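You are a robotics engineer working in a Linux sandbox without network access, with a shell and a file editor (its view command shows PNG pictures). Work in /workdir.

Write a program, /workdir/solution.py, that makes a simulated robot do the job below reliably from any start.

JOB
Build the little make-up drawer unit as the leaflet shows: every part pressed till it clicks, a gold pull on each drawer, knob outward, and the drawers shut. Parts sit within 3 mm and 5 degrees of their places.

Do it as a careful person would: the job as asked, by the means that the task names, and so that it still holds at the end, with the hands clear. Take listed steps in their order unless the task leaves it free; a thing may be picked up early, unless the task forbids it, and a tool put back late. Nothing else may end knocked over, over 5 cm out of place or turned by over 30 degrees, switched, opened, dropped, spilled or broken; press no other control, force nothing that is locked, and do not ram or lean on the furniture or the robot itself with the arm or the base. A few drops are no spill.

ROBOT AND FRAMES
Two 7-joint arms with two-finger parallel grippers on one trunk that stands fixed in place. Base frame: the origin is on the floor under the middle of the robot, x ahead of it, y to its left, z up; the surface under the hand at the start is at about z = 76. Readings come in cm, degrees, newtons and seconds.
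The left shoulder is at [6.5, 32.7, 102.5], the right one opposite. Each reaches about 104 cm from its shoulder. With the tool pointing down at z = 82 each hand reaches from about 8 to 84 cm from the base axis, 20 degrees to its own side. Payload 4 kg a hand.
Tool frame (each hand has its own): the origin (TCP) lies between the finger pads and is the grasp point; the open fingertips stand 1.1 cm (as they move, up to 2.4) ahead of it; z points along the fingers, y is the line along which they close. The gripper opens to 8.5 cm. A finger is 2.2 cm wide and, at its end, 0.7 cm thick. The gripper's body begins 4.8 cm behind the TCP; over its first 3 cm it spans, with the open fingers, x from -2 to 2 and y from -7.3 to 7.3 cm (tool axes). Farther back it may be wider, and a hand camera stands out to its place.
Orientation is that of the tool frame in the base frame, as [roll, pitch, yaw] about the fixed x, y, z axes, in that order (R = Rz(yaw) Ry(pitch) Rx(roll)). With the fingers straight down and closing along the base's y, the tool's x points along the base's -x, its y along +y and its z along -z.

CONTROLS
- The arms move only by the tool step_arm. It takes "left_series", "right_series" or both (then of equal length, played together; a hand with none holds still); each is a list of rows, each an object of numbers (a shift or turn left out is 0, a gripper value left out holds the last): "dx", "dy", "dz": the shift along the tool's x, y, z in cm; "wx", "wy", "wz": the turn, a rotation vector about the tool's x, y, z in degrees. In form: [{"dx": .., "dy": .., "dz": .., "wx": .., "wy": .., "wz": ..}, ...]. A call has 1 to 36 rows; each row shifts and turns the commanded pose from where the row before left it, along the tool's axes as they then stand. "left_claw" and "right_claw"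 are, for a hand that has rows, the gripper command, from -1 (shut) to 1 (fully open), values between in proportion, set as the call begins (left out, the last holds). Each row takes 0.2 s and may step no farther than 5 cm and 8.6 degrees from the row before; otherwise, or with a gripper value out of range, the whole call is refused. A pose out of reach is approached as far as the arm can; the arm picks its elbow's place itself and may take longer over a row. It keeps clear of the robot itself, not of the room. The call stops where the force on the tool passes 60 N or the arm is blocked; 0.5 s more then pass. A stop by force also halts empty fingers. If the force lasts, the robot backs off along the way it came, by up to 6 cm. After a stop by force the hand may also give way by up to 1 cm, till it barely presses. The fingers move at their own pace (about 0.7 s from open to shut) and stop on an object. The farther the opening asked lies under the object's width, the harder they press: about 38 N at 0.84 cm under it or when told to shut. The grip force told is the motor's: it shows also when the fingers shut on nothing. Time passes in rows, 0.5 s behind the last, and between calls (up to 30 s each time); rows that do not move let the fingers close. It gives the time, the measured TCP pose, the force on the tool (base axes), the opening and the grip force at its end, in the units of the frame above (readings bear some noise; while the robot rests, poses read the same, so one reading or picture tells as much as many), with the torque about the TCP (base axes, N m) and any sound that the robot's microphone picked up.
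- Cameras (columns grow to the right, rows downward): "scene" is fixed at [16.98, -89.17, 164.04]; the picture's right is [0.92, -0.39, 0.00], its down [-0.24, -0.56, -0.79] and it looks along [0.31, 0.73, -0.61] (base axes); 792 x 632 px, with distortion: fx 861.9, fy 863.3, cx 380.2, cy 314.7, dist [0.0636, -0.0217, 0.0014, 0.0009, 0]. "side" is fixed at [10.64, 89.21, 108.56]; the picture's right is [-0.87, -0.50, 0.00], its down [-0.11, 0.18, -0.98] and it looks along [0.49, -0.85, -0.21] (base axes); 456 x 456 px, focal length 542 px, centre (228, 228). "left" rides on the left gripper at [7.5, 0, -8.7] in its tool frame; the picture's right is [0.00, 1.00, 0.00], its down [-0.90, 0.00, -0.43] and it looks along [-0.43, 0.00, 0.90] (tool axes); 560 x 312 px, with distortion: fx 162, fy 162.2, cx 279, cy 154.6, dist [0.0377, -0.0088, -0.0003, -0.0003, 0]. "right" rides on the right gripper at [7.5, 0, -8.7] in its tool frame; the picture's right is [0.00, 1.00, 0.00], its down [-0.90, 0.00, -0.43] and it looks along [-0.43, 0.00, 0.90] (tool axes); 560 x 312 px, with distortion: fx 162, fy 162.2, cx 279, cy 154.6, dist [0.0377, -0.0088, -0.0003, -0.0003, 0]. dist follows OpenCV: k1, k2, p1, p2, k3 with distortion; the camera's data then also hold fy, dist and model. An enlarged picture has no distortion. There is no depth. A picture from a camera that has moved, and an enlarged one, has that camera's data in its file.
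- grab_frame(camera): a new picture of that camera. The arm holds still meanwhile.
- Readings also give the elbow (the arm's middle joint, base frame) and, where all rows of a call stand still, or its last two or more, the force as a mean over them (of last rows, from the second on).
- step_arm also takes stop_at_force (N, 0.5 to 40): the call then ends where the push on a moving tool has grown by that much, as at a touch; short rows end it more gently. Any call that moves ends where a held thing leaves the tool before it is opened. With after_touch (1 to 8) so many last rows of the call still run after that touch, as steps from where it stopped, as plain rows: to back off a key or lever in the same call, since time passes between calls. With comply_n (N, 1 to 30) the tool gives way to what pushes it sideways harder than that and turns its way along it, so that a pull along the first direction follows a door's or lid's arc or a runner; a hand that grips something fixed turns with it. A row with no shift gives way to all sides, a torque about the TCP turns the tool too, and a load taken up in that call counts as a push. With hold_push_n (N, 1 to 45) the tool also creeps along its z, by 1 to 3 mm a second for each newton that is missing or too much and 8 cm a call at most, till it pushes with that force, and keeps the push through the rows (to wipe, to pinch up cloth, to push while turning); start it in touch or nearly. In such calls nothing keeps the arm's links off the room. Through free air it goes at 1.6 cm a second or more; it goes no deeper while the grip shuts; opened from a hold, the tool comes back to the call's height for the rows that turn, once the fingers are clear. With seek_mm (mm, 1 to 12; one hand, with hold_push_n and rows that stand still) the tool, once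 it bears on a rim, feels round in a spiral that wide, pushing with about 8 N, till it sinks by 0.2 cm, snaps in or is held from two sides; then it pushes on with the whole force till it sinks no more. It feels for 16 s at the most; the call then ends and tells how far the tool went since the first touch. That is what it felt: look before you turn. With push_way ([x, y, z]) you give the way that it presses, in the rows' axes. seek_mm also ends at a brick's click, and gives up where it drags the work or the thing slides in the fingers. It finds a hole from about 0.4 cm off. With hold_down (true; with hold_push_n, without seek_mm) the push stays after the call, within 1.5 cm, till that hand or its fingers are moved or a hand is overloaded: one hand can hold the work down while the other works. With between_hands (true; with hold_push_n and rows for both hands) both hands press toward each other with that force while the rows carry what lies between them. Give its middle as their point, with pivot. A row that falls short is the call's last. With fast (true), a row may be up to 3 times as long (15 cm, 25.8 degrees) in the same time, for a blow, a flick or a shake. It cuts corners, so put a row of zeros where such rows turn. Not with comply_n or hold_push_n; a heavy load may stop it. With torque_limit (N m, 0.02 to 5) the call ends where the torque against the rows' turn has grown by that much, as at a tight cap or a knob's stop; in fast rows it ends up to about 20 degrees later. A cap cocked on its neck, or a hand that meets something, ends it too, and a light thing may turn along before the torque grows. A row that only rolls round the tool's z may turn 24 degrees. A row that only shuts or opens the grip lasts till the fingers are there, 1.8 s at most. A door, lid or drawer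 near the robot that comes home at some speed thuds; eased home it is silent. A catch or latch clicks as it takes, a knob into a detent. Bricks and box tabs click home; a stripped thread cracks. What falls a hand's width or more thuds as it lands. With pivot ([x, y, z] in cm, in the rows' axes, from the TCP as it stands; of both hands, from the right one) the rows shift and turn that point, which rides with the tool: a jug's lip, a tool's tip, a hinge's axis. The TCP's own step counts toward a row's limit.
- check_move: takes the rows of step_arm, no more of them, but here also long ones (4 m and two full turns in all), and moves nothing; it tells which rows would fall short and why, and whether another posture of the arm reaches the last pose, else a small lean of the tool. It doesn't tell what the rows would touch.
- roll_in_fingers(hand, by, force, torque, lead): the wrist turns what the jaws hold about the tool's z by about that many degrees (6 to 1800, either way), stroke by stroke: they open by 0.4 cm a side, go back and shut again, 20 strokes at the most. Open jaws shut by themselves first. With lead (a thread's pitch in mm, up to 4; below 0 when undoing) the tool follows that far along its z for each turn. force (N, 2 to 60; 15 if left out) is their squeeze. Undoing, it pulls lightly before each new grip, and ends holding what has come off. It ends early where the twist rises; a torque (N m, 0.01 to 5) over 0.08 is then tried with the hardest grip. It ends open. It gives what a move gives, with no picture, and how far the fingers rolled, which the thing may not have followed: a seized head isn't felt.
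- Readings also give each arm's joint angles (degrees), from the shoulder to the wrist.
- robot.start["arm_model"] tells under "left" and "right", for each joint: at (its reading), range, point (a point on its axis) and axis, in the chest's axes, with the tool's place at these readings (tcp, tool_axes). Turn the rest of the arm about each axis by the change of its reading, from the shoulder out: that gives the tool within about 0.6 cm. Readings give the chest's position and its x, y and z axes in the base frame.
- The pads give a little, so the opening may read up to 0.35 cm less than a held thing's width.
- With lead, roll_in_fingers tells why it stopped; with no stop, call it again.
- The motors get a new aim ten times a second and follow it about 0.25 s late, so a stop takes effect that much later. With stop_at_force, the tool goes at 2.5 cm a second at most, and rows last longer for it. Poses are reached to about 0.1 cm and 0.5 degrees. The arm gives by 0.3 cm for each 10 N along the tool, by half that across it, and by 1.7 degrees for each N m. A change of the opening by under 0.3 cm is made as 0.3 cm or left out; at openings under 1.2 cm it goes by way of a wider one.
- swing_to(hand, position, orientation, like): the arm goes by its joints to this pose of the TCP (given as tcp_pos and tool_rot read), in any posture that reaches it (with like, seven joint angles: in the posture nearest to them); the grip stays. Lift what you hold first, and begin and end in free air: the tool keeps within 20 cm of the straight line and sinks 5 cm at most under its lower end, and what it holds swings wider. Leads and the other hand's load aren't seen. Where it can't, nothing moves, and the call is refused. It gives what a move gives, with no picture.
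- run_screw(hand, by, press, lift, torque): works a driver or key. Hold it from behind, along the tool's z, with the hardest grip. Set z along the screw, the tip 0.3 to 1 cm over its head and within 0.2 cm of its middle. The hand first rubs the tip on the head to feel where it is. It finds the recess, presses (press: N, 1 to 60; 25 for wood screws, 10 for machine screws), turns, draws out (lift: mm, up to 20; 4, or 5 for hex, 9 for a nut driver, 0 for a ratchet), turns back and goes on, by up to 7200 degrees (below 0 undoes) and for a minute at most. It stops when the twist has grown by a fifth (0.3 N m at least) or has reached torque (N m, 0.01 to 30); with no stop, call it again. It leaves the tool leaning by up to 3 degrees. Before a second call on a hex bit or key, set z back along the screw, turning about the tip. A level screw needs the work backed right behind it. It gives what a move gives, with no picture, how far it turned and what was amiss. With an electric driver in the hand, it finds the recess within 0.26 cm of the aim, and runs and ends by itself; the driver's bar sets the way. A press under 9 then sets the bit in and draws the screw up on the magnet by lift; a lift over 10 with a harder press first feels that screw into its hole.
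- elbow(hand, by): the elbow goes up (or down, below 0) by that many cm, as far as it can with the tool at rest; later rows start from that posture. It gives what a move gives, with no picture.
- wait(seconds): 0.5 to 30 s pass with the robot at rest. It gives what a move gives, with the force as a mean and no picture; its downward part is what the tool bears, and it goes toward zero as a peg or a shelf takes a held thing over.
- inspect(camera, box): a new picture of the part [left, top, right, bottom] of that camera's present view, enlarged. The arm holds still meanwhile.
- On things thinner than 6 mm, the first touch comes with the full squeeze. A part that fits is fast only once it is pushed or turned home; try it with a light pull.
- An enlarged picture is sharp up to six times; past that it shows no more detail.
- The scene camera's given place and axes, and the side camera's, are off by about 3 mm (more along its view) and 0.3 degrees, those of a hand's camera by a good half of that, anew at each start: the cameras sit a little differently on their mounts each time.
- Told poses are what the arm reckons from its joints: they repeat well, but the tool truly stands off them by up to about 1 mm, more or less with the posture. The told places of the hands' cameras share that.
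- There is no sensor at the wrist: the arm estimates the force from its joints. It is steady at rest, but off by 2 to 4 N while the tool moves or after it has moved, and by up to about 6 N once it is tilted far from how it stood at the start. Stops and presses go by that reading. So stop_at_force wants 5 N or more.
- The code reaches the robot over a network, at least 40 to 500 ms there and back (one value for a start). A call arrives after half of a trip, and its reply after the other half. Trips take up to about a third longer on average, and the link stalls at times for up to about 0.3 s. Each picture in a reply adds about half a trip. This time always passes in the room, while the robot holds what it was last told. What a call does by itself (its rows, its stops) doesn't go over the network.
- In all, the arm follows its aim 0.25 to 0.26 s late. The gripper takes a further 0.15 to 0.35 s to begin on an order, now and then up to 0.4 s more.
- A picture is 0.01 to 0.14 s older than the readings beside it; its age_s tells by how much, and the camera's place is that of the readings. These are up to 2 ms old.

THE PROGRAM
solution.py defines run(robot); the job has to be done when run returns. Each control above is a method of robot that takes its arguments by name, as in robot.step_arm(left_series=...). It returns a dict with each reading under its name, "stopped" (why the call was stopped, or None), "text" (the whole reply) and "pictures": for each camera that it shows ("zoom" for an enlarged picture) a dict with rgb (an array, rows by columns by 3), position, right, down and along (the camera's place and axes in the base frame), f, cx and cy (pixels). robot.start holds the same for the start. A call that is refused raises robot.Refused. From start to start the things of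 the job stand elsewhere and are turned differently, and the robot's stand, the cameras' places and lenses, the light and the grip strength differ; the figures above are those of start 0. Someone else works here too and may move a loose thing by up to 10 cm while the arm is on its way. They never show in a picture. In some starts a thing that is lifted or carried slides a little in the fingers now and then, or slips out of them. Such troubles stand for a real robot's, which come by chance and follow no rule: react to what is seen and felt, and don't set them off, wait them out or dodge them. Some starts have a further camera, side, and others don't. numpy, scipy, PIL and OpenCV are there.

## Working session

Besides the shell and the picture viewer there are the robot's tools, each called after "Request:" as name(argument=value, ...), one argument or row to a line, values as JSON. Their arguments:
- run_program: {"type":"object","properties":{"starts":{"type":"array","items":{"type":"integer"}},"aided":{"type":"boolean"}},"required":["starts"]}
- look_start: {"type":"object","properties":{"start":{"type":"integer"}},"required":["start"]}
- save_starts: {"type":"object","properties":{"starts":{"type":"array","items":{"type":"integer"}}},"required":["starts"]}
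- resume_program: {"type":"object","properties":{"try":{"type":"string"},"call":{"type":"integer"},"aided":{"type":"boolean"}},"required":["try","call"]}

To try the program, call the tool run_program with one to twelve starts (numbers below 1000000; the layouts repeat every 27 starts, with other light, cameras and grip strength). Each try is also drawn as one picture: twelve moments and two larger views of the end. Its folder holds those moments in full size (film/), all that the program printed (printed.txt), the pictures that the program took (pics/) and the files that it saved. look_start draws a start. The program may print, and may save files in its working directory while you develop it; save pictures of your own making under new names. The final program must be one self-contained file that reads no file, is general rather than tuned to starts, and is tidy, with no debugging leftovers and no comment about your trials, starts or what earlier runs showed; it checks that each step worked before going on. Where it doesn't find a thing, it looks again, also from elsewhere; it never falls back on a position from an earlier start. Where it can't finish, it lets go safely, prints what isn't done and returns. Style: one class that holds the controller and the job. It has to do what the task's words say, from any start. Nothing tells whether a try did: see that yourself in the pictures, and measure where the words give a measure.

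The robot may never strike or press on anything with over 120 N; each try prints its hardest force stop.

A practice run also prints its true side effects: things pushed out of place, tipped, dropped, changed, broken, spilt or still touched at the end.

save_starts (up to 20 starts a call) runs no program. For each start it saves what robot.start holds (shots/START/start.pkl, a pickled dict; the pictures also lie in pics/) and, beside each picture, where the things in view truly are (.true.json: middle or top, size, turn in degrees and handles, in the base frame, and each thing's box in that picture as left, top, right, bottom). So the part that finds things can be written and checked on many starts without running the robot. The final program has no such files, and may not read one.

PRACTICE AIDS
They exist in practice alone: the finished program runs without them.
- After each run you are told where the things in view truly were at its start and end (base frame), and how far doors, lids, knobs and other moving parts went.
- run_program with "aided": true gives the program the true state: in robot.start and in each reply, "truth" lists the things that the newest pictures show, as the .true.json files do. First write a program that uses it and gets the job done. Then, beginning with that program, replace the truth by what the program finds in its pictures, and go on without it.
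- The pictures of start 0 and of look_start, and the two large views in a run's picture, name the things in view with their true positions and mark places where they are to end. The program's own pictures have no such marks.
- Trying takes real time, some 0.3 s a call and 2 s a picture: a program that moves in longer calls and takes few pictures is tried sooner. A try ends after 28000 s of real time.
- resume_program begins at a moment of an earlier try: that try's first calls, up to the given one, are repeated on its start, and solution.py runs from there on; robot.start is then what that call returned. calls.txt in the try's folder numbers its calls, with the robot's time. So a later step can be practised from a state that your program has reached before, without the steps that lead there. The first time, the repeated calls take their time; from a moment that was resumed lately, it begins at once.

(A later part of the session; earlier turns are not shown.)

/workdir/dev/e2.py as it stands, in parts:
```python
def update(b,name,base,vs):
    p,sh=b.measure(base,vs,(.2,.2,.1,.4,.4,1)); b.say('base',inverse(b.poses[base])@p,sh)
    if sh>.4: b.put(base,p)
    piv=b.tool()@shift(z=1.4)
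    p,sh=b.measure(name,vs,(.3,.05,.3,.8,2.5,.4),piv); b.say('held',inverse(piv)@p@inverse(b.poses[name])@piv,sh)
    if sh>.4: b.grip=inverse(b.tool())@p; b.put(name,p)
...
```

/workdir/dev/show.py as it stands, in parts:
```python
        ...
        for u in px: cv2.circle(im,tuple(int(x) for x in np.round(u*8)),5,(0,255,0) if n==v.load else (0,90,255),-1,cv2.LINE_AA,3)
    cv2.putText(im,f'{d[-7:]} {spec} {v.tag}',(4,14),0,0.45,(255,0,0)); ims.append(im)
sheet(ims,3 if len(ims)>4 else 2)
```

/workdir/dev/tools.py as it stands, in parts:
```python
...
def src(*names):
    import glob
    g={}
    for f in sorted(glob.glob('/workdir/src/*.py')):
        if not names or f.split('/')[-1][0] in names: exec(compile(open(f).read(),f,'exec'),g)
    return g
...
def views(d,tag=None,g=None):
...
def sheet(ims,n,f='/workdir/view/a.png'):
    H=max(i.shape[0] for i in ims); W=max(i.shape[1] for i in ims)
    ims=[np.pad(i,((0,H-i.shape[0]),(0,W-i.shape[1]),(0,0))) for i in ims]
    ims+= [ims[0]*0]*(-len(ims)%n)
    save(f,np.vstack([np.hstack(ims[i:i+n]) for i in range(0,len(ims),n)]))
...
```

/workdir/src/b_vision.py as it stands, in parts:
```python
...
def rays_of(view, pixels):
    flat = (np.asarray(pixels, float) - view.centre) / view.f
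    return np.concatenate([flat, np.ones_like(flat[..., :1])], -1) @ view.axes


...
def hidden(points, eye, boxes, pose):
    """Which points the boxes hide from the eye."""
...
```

View /workdir/view/a.png

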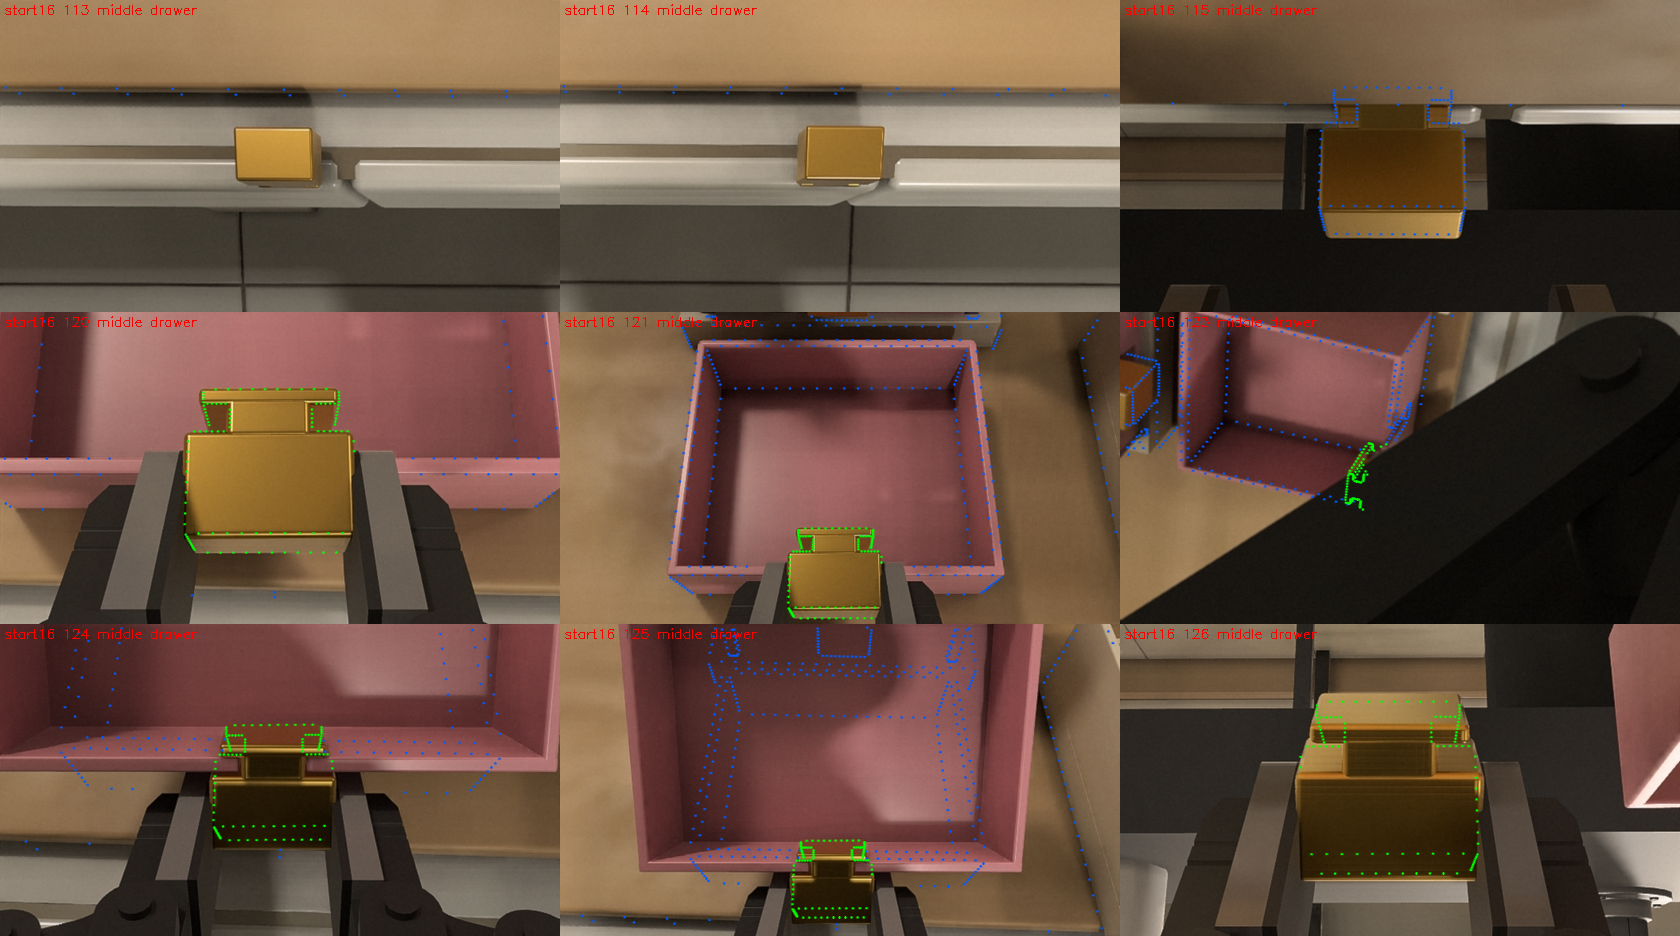

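```bash
cd /workdir/dev && cat > tr.py <<'EOF'
from tools import *
d='/workdir/runs/'+sys.argv[1]; key=sys.argv[2]
g=src('a','b'); vs=views(d)
for i in map(int,sys.argv[3:]):
    v=vs[i]; print(i,v.tag,v.load)
    for t in v.truth or []:
        if any(k in t['name'] for k in key.split(',')): print('   ',t['name'],t['centre'],t['yaw'],t['tilt'],t['foot_top_z'])
    if v.load: p=v.poses[v.load]; print('    est',np.round(p[:3,3],2),np.round(g['rotvec_of'](p),1))
EOF
python3 tr.py 015_start16 pull,drawer 115 120 121 124 125 126 142 143 146 147; python3 tr.py 015_start12 pull -1 -2; sed -n '520,561p' ../runs/015_start16/log.txt | cut -c1-210 | sed 's/q=\[[^]]*\]//'
```

```text
115 middle drawer None
    pink drawer [67.2, -11.7, 80.0] -90.0 0 [78.5, 81.5]
    pink drawer [55.3, -11.8, 78.4] -89.0 0 [76.9, 79.9]
    pink drawer [66.5, 21.9, 78.4] 43.0 0 [76.9, 79.9]
    gold drawer pull [52.0, 25.1, 77.7] -20.0 0 [76.9, 78.5]
    gold drawer pull [46.9, 14.2, 77.1] 90.0 90 [76.0, 78.1]
    gold drawer pull [62.1, -11.7, 80.7] -90.0 0 [79.9, 81.5]
    drawer kit board [61.5, -12.0, 77.2] -90.0 0 [76.0, 78.5]
    drawer kit leaflet [84.3, -12.0, 89.3] -90.0 0 [76.0, 102.5]
120 middle drawer pull 1
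    pink drawer [67.2, -11.7, 80.0] -90.0 0 [78.5, 81.5]
    pink drawer [55.3, -11.8, 78.4] -89.0 0 [76.9, 79.9]
    pink drawer [66.5, 21.9, 78.4] 43.0 0 [76.9, 79.9]
    gold drawer pull [52.0, 25.1, 77.7] -20.0 0 [76.9, 78.5]
    gold drawer pull [50.0, -11.9, 82.2] 92.0 179 [81.4, 83.0]
    gold drawer pull [62.1, -11.7, 80.7] -90.0 0 [79.9, 81.5]
    drawer kit board [61.5, -12.0, 77.2] -90.0 0 [76.0, 78.5]
    drawer kit leaflet [84.3, -12.0, 89.3] -90.0 0 [76.0, 102.5]
    est [ 50.03 -11.85  81.8 ] [-0.   0.6  1.3]
121 middle drawer pull 1
    pink drawer [67.2, -11.7, 80.0] -90.0 0 [78.5, 81.5]
    pink drawer [55.3, -11.8, 78.4] -89.0 0 [76.9, 79.9]
    pink drawer [66.5, 21.9, 78.4] 43.0 0 [76.9, 79.9]
    gold drawer pull [52.0, 25.1, 77.7] -20.0 0 [76.9, 78.5]
    gold drawer pull [50.0, -11.9, 82.2] 92.0 179 [81.4, 83.0]
    gold drawer pull [62.1, -11.7, 80.7] -90.0 0 [79.9, 81.5]
    drawer kit board [61.5, -12.0, 77.2] -90.0 0 [76.0, 78.5]
    drawer kit leaflet [84.3, -12.0, 89.3] -90.0 0 [76.0, 102.5]
    est [ 50.03 -11.85  81.8 ] [-0.   0.6  1.3]
124 middle drawer pull 1
    pink drawer [67.3, -11.7, 80.0] -90.0 0 [78.5, 81.5]
    pink drawer [53.7, -11.6, 84.3] -88.0 36 [80.3, 88.3]
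    pink drawer [66.5, 21.9, 78.4] 43.0 0 [76.9, 79.9]
    gold drawer pull [52.0, 25.1, 77.7] -20.0 0 [76.9, 78.5]
    gold drawer pull [49.1, -11.8, 81.8] 92.0 140 [80.5, 83.1]
    gold drawer pull [62.1, -11.7, 80.7] -90.0 0 [79.9, 81.5]
    drawer kit board [61.5, -12.0, 77.2] -90.0 0 [76.0, 78.5]
    drawer kit leaflet [84.3, -12.0, 89.3] -90.0 0 [76.0, 102.5]
    est [ 49.29 -11.68  80.89] [-1.  -4.4  2. ]
125 middle drawer pull 1
    pink drawer [67.3, -11.7, 80.0] -90.0 0 [78.5, 81.5]
    pink drawer [53.7, -11.6, 84.3] -88.0 36 [80.3, 88.3]
    pink drawer [66.5, 21.9, 78.4] 43.0 0 [76.9, 79.9]
    gold drawer pull [52.0, 25.1, 77.7] -20.0 0 [76.9, 78.5]
    gold drawer pull [49.1, -11.8, 81.8] 92.0 140 [80.5, 83.1]
    gold drawer pull [62.1, -11.7, 80.7] -90.0 0 [79.9, 81.5]
    drawer kit board [61.5, -12.0, 77.2] -90.0 0 [76.0, 78.5]
    drawer kit leaflet [84.3, -12.0, 89.3] -90.0 0 [76.0, 102.5]
    est [ 49.29 -11.68  80.89] [-1.  -4.4  2. ]
126 middle drawer pull 1
    pink drawer [67.3, -11.7, 80.0] -90.0 0 [78.5, 81.5]
    pink drawer [50.4, 5.4, 78.4] -87.0 0 [76.9, 79.9]
    pink drawer [66.5, 21.9, 78.4] 43.0 0 [76.9, 79.9]
    gold drawer pull [52.0, 25.1, 77.7] -20.0 0 [76.9, 78.5]
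    gold drawer pull [47.7, 14.3, 80.1] 89.0 126 [78.7, 81.4]
    gold drawer pull [62.1, -11.7, 80.7] -90.0 0 [79.9, 81.5]
    drawer kit board [61.5, -12.0, 77.2] -90.0 0 [76.0, 78.5]
    drawer kit leaflet [84.3, -12.0, 89.3] -90.0 0 [76.0, 102.5]
    est [46.78 14.36 79.91] [ 0.2 89.8 -0.1]
142 middle drawer pull 1
    pink drawer [67.3, -11.7, 80.0] -90.0 0 [78.5, 81.5]
    pink drawer [55.2, -12.0, 78.4] -89.0 0 [76.9, 79.9]
    pink drawer [66.5, 21.9, 78.4] 43.0 0 [76.9, 79.9]
    gold drawer pull [52.0, 25.1, 77.7] -20.0 0 [76.9, 78.5]
    gold drawer pull [49.9, -12.0, 82.0] 91.0 179 [81.2, 82.8]
    gold drawer pull [62.1, -11.7, 80.7] -90.0 0 [79.9, 81.5]
    drawer kit board [61.5, -12.0, 77.2] -90.0 0 [76.0, 78.5]
    drawer kit leaflet [84.3, -12.0, 89.3] -90.0 0 [76.0, 102.5]
    est [ 49.76 -11.94  81.77] [0.  0.1 0.8]
143 middle drawer pull 1
    pink drawer [67.3, -11.7, 80.0] -90.0 0 [78.5, 81.5]
    pink drawer [55.2, -12.0, 78.4] -89.0 0 [76.9, 79.9]
    pink drawer [66.5, 21.9, 78.4] 43.0 0 [76.9, 79.9]
    gold drawer pull [52.0, 25.1, 77.7] -20.0 0 [76.9, 78.5]
    gold drawer pull [49.9, -12.0, 82.0] 91.0 179 [81.2, 82.8]
    gold drawer pull [62.1, -11.7, 80.7] -90.0 0 [79.9, 81.5]
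    drawer kit board [61.5, -12.0, 77.2] -90.0 0 [76.0, 78.5]
    drawer kit leaflet [84.3, -12.0, 89.3] -90.0 0 [76.0, 102.5]
    est [ 49.76 -11.94  81.77] [0.  0.1 0.8]
146 middle drawer pull 1
    pink drawer [67.3, -11.7, 80.0] -90.0 0 [78.5, 81.5]
    pink drawer [54.3, -12.0, 83.3] -89.0 20 [80.3, 86.4]
    pink drawer [66.5, 21.9, 78.4] 43.0 0 [76.9, 79.9]
    gold drawer pull [52.0, 25.1, 77.7] -20.0 0 [76.9, 78.5]
    gold drawer pull [49.2, -12.2, 82.2] 91.0 159 [81.1, 83.3]
    gold drawer pull [62.1, -11.7, 80.7] -90.0 0 [79.9, 81.5]
    drawer kit board [61.5, -12.0, 77.2] -90.0 0 [76.0, 78.5]
    drawer kit leaflet [84.3, -12.0, 89.3] -90.0 0 [76.0, 102.5]
    est [ 49.24 -12.11  81.72] [-0.2 -1.8  1.1]
147 middle drawer pull 1
    pink drawer [67.3, -11.7, 80.0] -90.0 0 [78.5, 81.5]
    pink drawer [54.3, -12.0, 83.3] -89.0 20 [80.3, 86.3]
    pink drawer [66.5, 21.9, 78.4] 43.0 0 [76.9, 79.9]
    gold drawer pull [52.0, 25.1, 77.7] -20.0 0 [76.9, 78.5]
    gold drawer pull [49.2, -12.2, 82.2] 91.0 159 [81.1, 83.3]
    gold drawer pull [62.1, -11.7, 80.7] -90.0 0 [79.9, 81.5]
    drawer kit board [61.5, -12.0, 77.2] -90.0 0 [76.0, 78.5]
    drawer kit leaflet [84.3, -12.0, 89.3] -90.0 0 [76.0, 102.5]
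    est [ 49.24 -12.11  81.72] [-0.2 -1.8  1.1]
-1 end None
    gold drawer pull [62.0, 8.2, 84.2] -90.0 0 [83.4, 85.0]
    gold drawer pull [62.0, 8.3, 87.7] -90.0 0 [86.9, 88.5]
    gold drawer pull [62.0, 8.2, 80.7] -90.0 0 [79.9, 81.5]
-2 end None
    gold drawer pull [62.0, 8.2, 84.2] -90.0 0 [83.4, 85.0]
    gold drawer pull [62.0, 8.3, 87.7] -90.0 0 [86.9, 88.5]
    gold drawer pull [62.0, 8.2, 80.7] -90.0 0 [79.9, 81.5]
  #372 l t=796.3 n=13  p=[48.94, -11.89, 85.08] r=[179.9, -0.2, 0.7] F=[1.7, 0.1, -0.6] w=2.4   
  #373 view 138 l middle drawer
  #374 view 139 l middle drawer
measure drawer 3 2 [-0.07 -0.06  0.2   0.06  0.08  0.14] 0.8037478
  #375 view 140 r middle drawer
measure drawer 3 1 [0.2  0.08 0.02 0.21 0.12 0.  ] 0.8013377
  #376 view 141 r middle drawer
measure pull 1 2 [-0.   -0.04 -0.01  0.1  -0.11 -0.12] 0.65378034
  #377 l t=801.0 n=4  p=[48.9, -11.99, 83.57] r=[179.9, -0.2, 0.7] F=[1.8, 1.5, 1.6] w=2.4   
  #378 view 142 l middle drawer
  #379 view 143 l middle drawer
measure drawer 3 2 [ 0.01  0.03  0.01  0.05  0.01 -0.07] 0.830904
  #380 view 144 r middle drawer
measure drawer 3 1 [0.19 0.05 0.   0.16 0.1  0.03] 0.81232697
  #381 view 145 r middle drawer
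measure pull 1 2 [ 0.01 -0.01 -0.05  0.08  0.16 -0.04] 0.9302643
  #382 l t=805.2 n=2  p=[48.9, -12.02, 83.3] r=[179.9, -0.2, 0.7] F=[2.4, 0.5, 2.3] w=2.4   
creep [ 0.09 -0.02 -0.01  0.03  0.11  0.03]
  #383 l t=806.5 n=2  p=[49.02, -12.04, 82.91] r=[179.9, -0.2, 0.7] F=[1.5, 0.4, 2.0] w=2.4   
creep [-0.03  0.    0.08  0.03  0.11  0.03]
  #384 l t=807.9 n=2  p=[49.03, -12.02, 82.82] r=[179.9, -0.2, 0.7] F=[1.0, 0.3, 1.4] w=2.4   
creep [-0.04 -0.02 -0.08  0.03  0.11  0.03]
  #385 l t=809.3 n=2  p=[48.93, -12.01, 82.5] r=[-179.9, 0.3, 0.7] F=[1.1, 0.0, 2.1] w=2.4   
creep [ 0.08 -0.04  0.05 -0.17 -0.39  0.03]
  #386 l t=811.0 n=4  p=[48.99, -12.06, 81.62] r=[-179.9, 0.2, 0.7] F=[1.9, 0.3, 0.4] w=2.4   
  #387 l t=812.6 n=3  p=[49.0, -12.08, 81.18] r=[-179.9, 0.2, 0.7] F=[1.4, 1.7, 2.2] w=2.4   
  #388 l t=814.2 n=3  p=[48.97, -12.09, 80.72] r=[-179.9, 0.2, 0.7] F=[0.7, 0.5, 2.6] w=2.4   
  #389 l t=815.7 n=3  p=[48.97, -12.12, 80.67] r=[179.9, -0.1, 0.7] F=[1.0, 0.8, 7.6] w=2.4   
  #390 l t=817.3 n=3  p=[48.98, -12.14, 80.68] r=[179.8, -0.3, 0.8] F=[-0.8, 2.6, 13.5] w=2.4   
  #391 l t=818.8 n=3  p=[48.98, -12.17, 80.66] r=[179.7, -0.6, 0.9] F=[-2.0, 4.5, 20.4] w=2.4   
  #392 l t=820.4 n=3  p=[48.98, -12.16, 80.6] r=[179.6, -1.0, 0.9] F=[-1.4, 3.8, 25.0] w=2.4   
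  #393 l t=821.9 n=3  p=[48.85, -12.19, 80.43] r=[179.6, -1.0, 0.8] F=[-3.4, 3.2, 28.2] w=2.4   
  #394 l t=823.5 n=3  p=[48.67, -12.22, 80.06] r=[179.6, -1.2, 0.8] F=[-2.9, 3.4, 30.6] w=2.4   
  #395 l t=825.0 n=3  p=[48.63, -12.26, 80.02] r=[179.4, -1.7, 0.9] F=[-2.0, 4.4, 35.2] w=2.4   
  #396 l t=826.6 n=3  p=[48.52, -12.3, 79.92] r=[179.3, -2.0, 0.9] F=[-4.5, 4.7, 39.5] w=2.4   
pressed [-6.3  3.2 37.9] False
  #397 l t=829.0 n=7  p=[48.46, -12.24, 79.94] r=[179.5, -2.1, 0.9] F=[1.9, 0.6, 3.1] w=2.4   
  #398 l t=831.1 n=6  p=[48.31, -12.16, 83.44] r=[179.6, -2.0, 0.9] F=[0.5, 0.2, -1.2] w=2.4   
  #399 view 146 l middle drawer
  #400 view 147 l middle drawer
measure drawer 3 2 [-0.25 -0.98  0.01 -0.   -0.    0.3 ] 0.14586645
SETBACK the drawer is not where it was
```

```bash
cd /workdir/dev && grep -n "view" ../runs/015_start12/log.txt | awk '{print $1,$2,$4,$5,$6}' | sed -n '125,150p' | tr '\n' ';'; echo; grep -nE "PLAN|examined pull" ../runs/015_start12/log.txt | cut -c1-150; cat > raw.py <<'EOF'
from tools import *
ims=[]
for spec in sys.argv[1:]:
    if not spec.lstrip('-').isdigit(): d='/workdir/runs/'+spec; vs=views(d); continue
    im=vs[int(spec)].rgb.copy(); cv2.putText(im,f'{d[-7:]} {spec}',(4,14),0,0.45,(255,0,0)); ims.append(im)
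sheet(ims,3 if len(ims)>4 else 2)
EOF
python3 raw.py 015_start16 108 115 116 126 133 134 138 142 145
```

```text
463: #318 124 r middle;464: #319 125 r middle;466: #320 126 l middle;468: #321 127 l middle;480: #327 128 r middle;481: #328 129 r middle;483: #329 130 l middle;485: #330 131 l middle;488: #332 132 r middle;489: #333 133 r middle;491: #334 134 l middle;493: #335 135 l middle;504: #342 136 l middle;507: #343 137 r middle;512: #345 138 r top;514: #347 139 r top;517: #350 140 l top;519: #352 141 l top;523: #354 142 l top;529: #359 143 l top;537: #365 144 r top;543: #370 145 r top;551: #376 146 l top;557: #381 147 l top;558: #382 148 l top;560: #383 149 r top;
70:examined pull 3 [58.6  36.6  77.67  0.    0.    0.  ] [  58.69   36.58   77.63   -0.97    0.58 -116.49] 0.7581236 [0.65, 0.53, 0.47, 0.43]
75:examined pull 2 [49.6  38.6  77.67  0.    0.    0.  ] [49.47 38.52 77.66 -0.66 -1.08 70.56] 0.7581292 [0.6, 0.57, 0.52, 0.48]
80:examined pull 1 [47.   29.2  77.67  0.    0.    0.  ] [ 47.13  29.26  77.16  74.43 -62.69 -61.12] 0.70786095 [0.53, 0.46, 0.46, 0.45, 0.4]
81:PLAN side 1 right 1.85 0.9 [  -0.69   -0.     12.4  -173.87    0.    -46.59]
157:PLAN side 2 right 0.39 0.9 [  -0.36   -0.     12.54 -178.46    0.    -23.49]
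202:PLAN back left 3.65 0.9 [   0.      1.89   12.54  104.09 -104.09   37.89]
260:PLAN drawer 2 right 0.44 0.9 [  -4.55   -0.36    3.39 -119.27 -119.27  -15.7 ]
273:PLAN pull 3 left 1.02 0.9 [  -0.85   -0.      1.82 -180.      0.      0.  ]
316:PLAN drawer 2 right 1.66 0.9 [  -7.31   -0.      3.9  -171.67    0.    -54.13]
391:PLAN drawer 3 left 0.0 0.9 [  -4.55   -0.      3.38 -127.28  127.28    0.  ]
404:PLAN pull 2 left 0.0 0.9 [  -0.     -0.      1.83 -127.28  127.28    0.  ]
446:PLAN drawer 3 right 1.62 0.9 [  -7.31   -0.      3.9  -171.67    0.    -54.13]
521:PLAN drawer 1 left 0.81 0.9 [ -0.    -5.25   3.38   0.   180.     0.  ]
534:PLAN pull 1 right 5.14 0.9 [  0.     1.22   2.1  110.4  110.4  -29.58]
548:PLAN pull 1 left 0.57 0.9 [  -0.     -0.      1.83 -127.28  127.28    0.  ]
591:PLAN drawer 1 right 1.62 0.9 [  -7.31   -0.      3.9  -171.67    0.    -54.13]
666:PLAN tray left 0.28 0.9 [  -0.36    6.8     4.14 -178.46    0.    -23.49]
709:PLAN tray left 0.25 0.9 [ -0.32   0.26   4.63 165.38 -60.19  14.47]
721:PLAN divider right 2.86 0.55 [  -0.69   -0.      4.41 -173.87    0.    -46.59]
```

View /workdir/view/a.png

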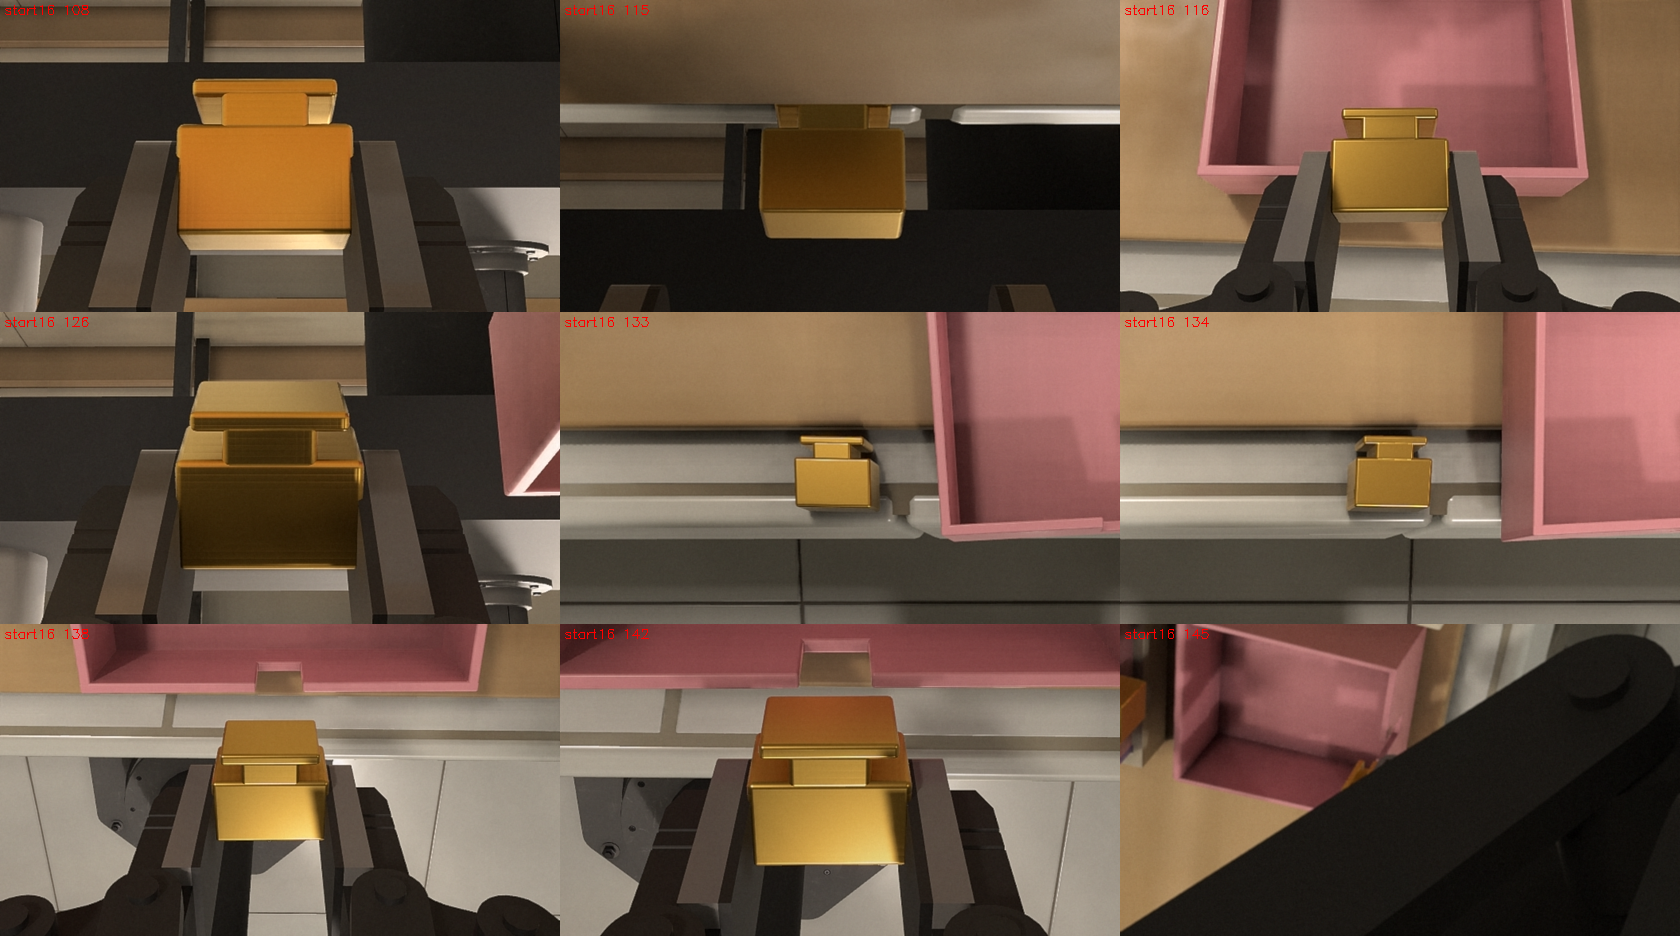

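```bash
cd /workdir/dev && ls ../runs/015_start0/pics | sed -n '1,6p;300,306p'; ls ../runs/015_start0/pics | wc -l; du -sh ../runs; df -h /workdir | tail -1; sed -n 1,40p base.py
```

```text
000_left.json
000_left.png
000_right.json
000_right.png
000_scene.json
000_scene.png
422_zoom.png
423_zoom.json
423_zoom.png
424_zoom.json
424_zoom.png
436_zoom.json
436_zoom.png
502
1.7G	../runs
/dev/vda        252G  3.3G   78G   5% /
import numpy as np, cv2, pickle
from scipy.spatial.transform import Rotation as Rot

def rpy(r): return Rot.from_euler('xyz', r, degrees=True).as_matrix()
def Rz(a): return Rot.from_euler('z', a, degrees=True).as_matrix()
def Ry(a): return Rot.from_euler('y', a, degrees=True).as_matrix()
def Rx(a): return Rot.from_euler('x', a, degrees=True).as_matrix()
DOWN = np.diag([-1., 1., -1.])

class B:
    def __init__(s, robot):
        s.robot = robot; s.r = robot.start; s.n = 0
    def pose(s, h):
        return np.array(s.r[h+'_tcp_pos'], float), rpy(s.r[h+'_tool_rot'])
    def rows(s, p0, R0, p1, R1, step=4.5, ang=8.0):
        rv = Rot.from_matrix(R0.T @ R1).as_rotvec(degrees=True)
        n = int(max(1, np.ceil(np.linalg.norm(p1-p0)/step), np.ceil(np.linalg.norm(rv)/ang)))
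        out = []
        for i in range(n):
            R = R0 @ Rot.from_rotvec(rv*i/n, degrees=True).as_matrix()
            d = R.T @ (p1-p0)/n
            out.append(dict(zip(('dx','dy','dz','wx','wy','wz'), map(float, [*d, *(rv/n)]))))
        return out
    def go(s, h, p, R=None, step=4.5, claw=None, **kw):
        p0, R0 = s.pose(h)
        R = R0 if R is None else R
        rows = s.rows(p0, R0, np.array(p, float), R, step)
        for i in range(0, len(rows), 36):
            a = {h+'_series': rows[i:i+36]}
            if claw is not None: a[h+'_claw'] = claw
            s.r = s.robot.step_arm(**a, **kw)
            if s.r['stopped']: break
        return s.r
    def show(s, tag=''):
        print('---', tag); print(s.r['text'])
    def zoom(s, cam, box, name):
        r = s.robot.inspect(camera=cam, box=[float(b) for b in box])
        p = r['pictures']['zoom']
        cv2.imwrite(name+'.png', p['rgb'][..., ::-1])
        pickle.dump(p, open(name+'.pkl', 'wb'))
```

```bash
cd /workdir/dev && ls ../runs/015_start0/pics | sed 's/^[0-9]*_//' | sort | uniq -c; ls ../runs/015_start0/film | head -30; ls ../runs/013_start0/pics | sed 's/^[0-9]*_//' | sort | uniq -c; cat > own.py <<'EOF'
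from tools import *
g=src('a','b'); globals().update({k:v for k,v in g.items() if not k.startswith('__')})
ims=[]
for spec in sys.argv[1:]:
    if not spec.lstrip('-').isdigit(): d='/workdir/runs/'+spec; vs=views(d,None,g); continue
    v=vs[int(spec)]; im=np.clip(v.rgb*1.8,0,255).astype(np.uint8)
    px=np.dstack(np.meshgrid(np.arange(0,560,2),np.arange(0,312,2))).reshape(-1,2)
    pts=v.eye+40*rays_of(v,px)
    bx=own_boxes(v.opening) if 'own_boxes' in g else v.blockers[0][0]
    m=hidden(pts,v.eye,bx,v.tool).reshape(156,280).astype(np.uint8)
    for c in cv2.findContours(m,cv2.RETR_LIST,cv2.CHAIN_APPROX_NONE)[0]: cv2.drawContours(im,[c*2],-1,(0,255,0),1)
    cv2.putText(im,f'{d[-7:]} {spec} w={v.opening} f={v.f:.0f}',(4,14),0,0.45,(255,0,0)); ims.append(im)
sheet(ims,3 if len(ims)>4 else 2)
EOF
python3 own.py 015_start16 122 123 109 113 121 015_start0 188 187 -1 20
```

```text
      1 left.json
      1 left.png
      1 right.json
      1 right.png
      1 scene.json
      1 scene.png
      1 side.json
      1 side.png
    247 zoom.json
    247 zoom.png
00_0s.png
01_37s.png
02_76s.png
03_114s.png
04_163s.png
05_237s.png
06_372s.png
07_518s.png
08_683s.png
09_802s.png
10_942s.png
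11_1073s.png
      1 left.json
      1 left.png
      1 right.json
      1 right.png
      1 scene.json
      1 scene.png
      1 side.json
      1 side.png
    113 zoom.json
    113 zoom.png
```

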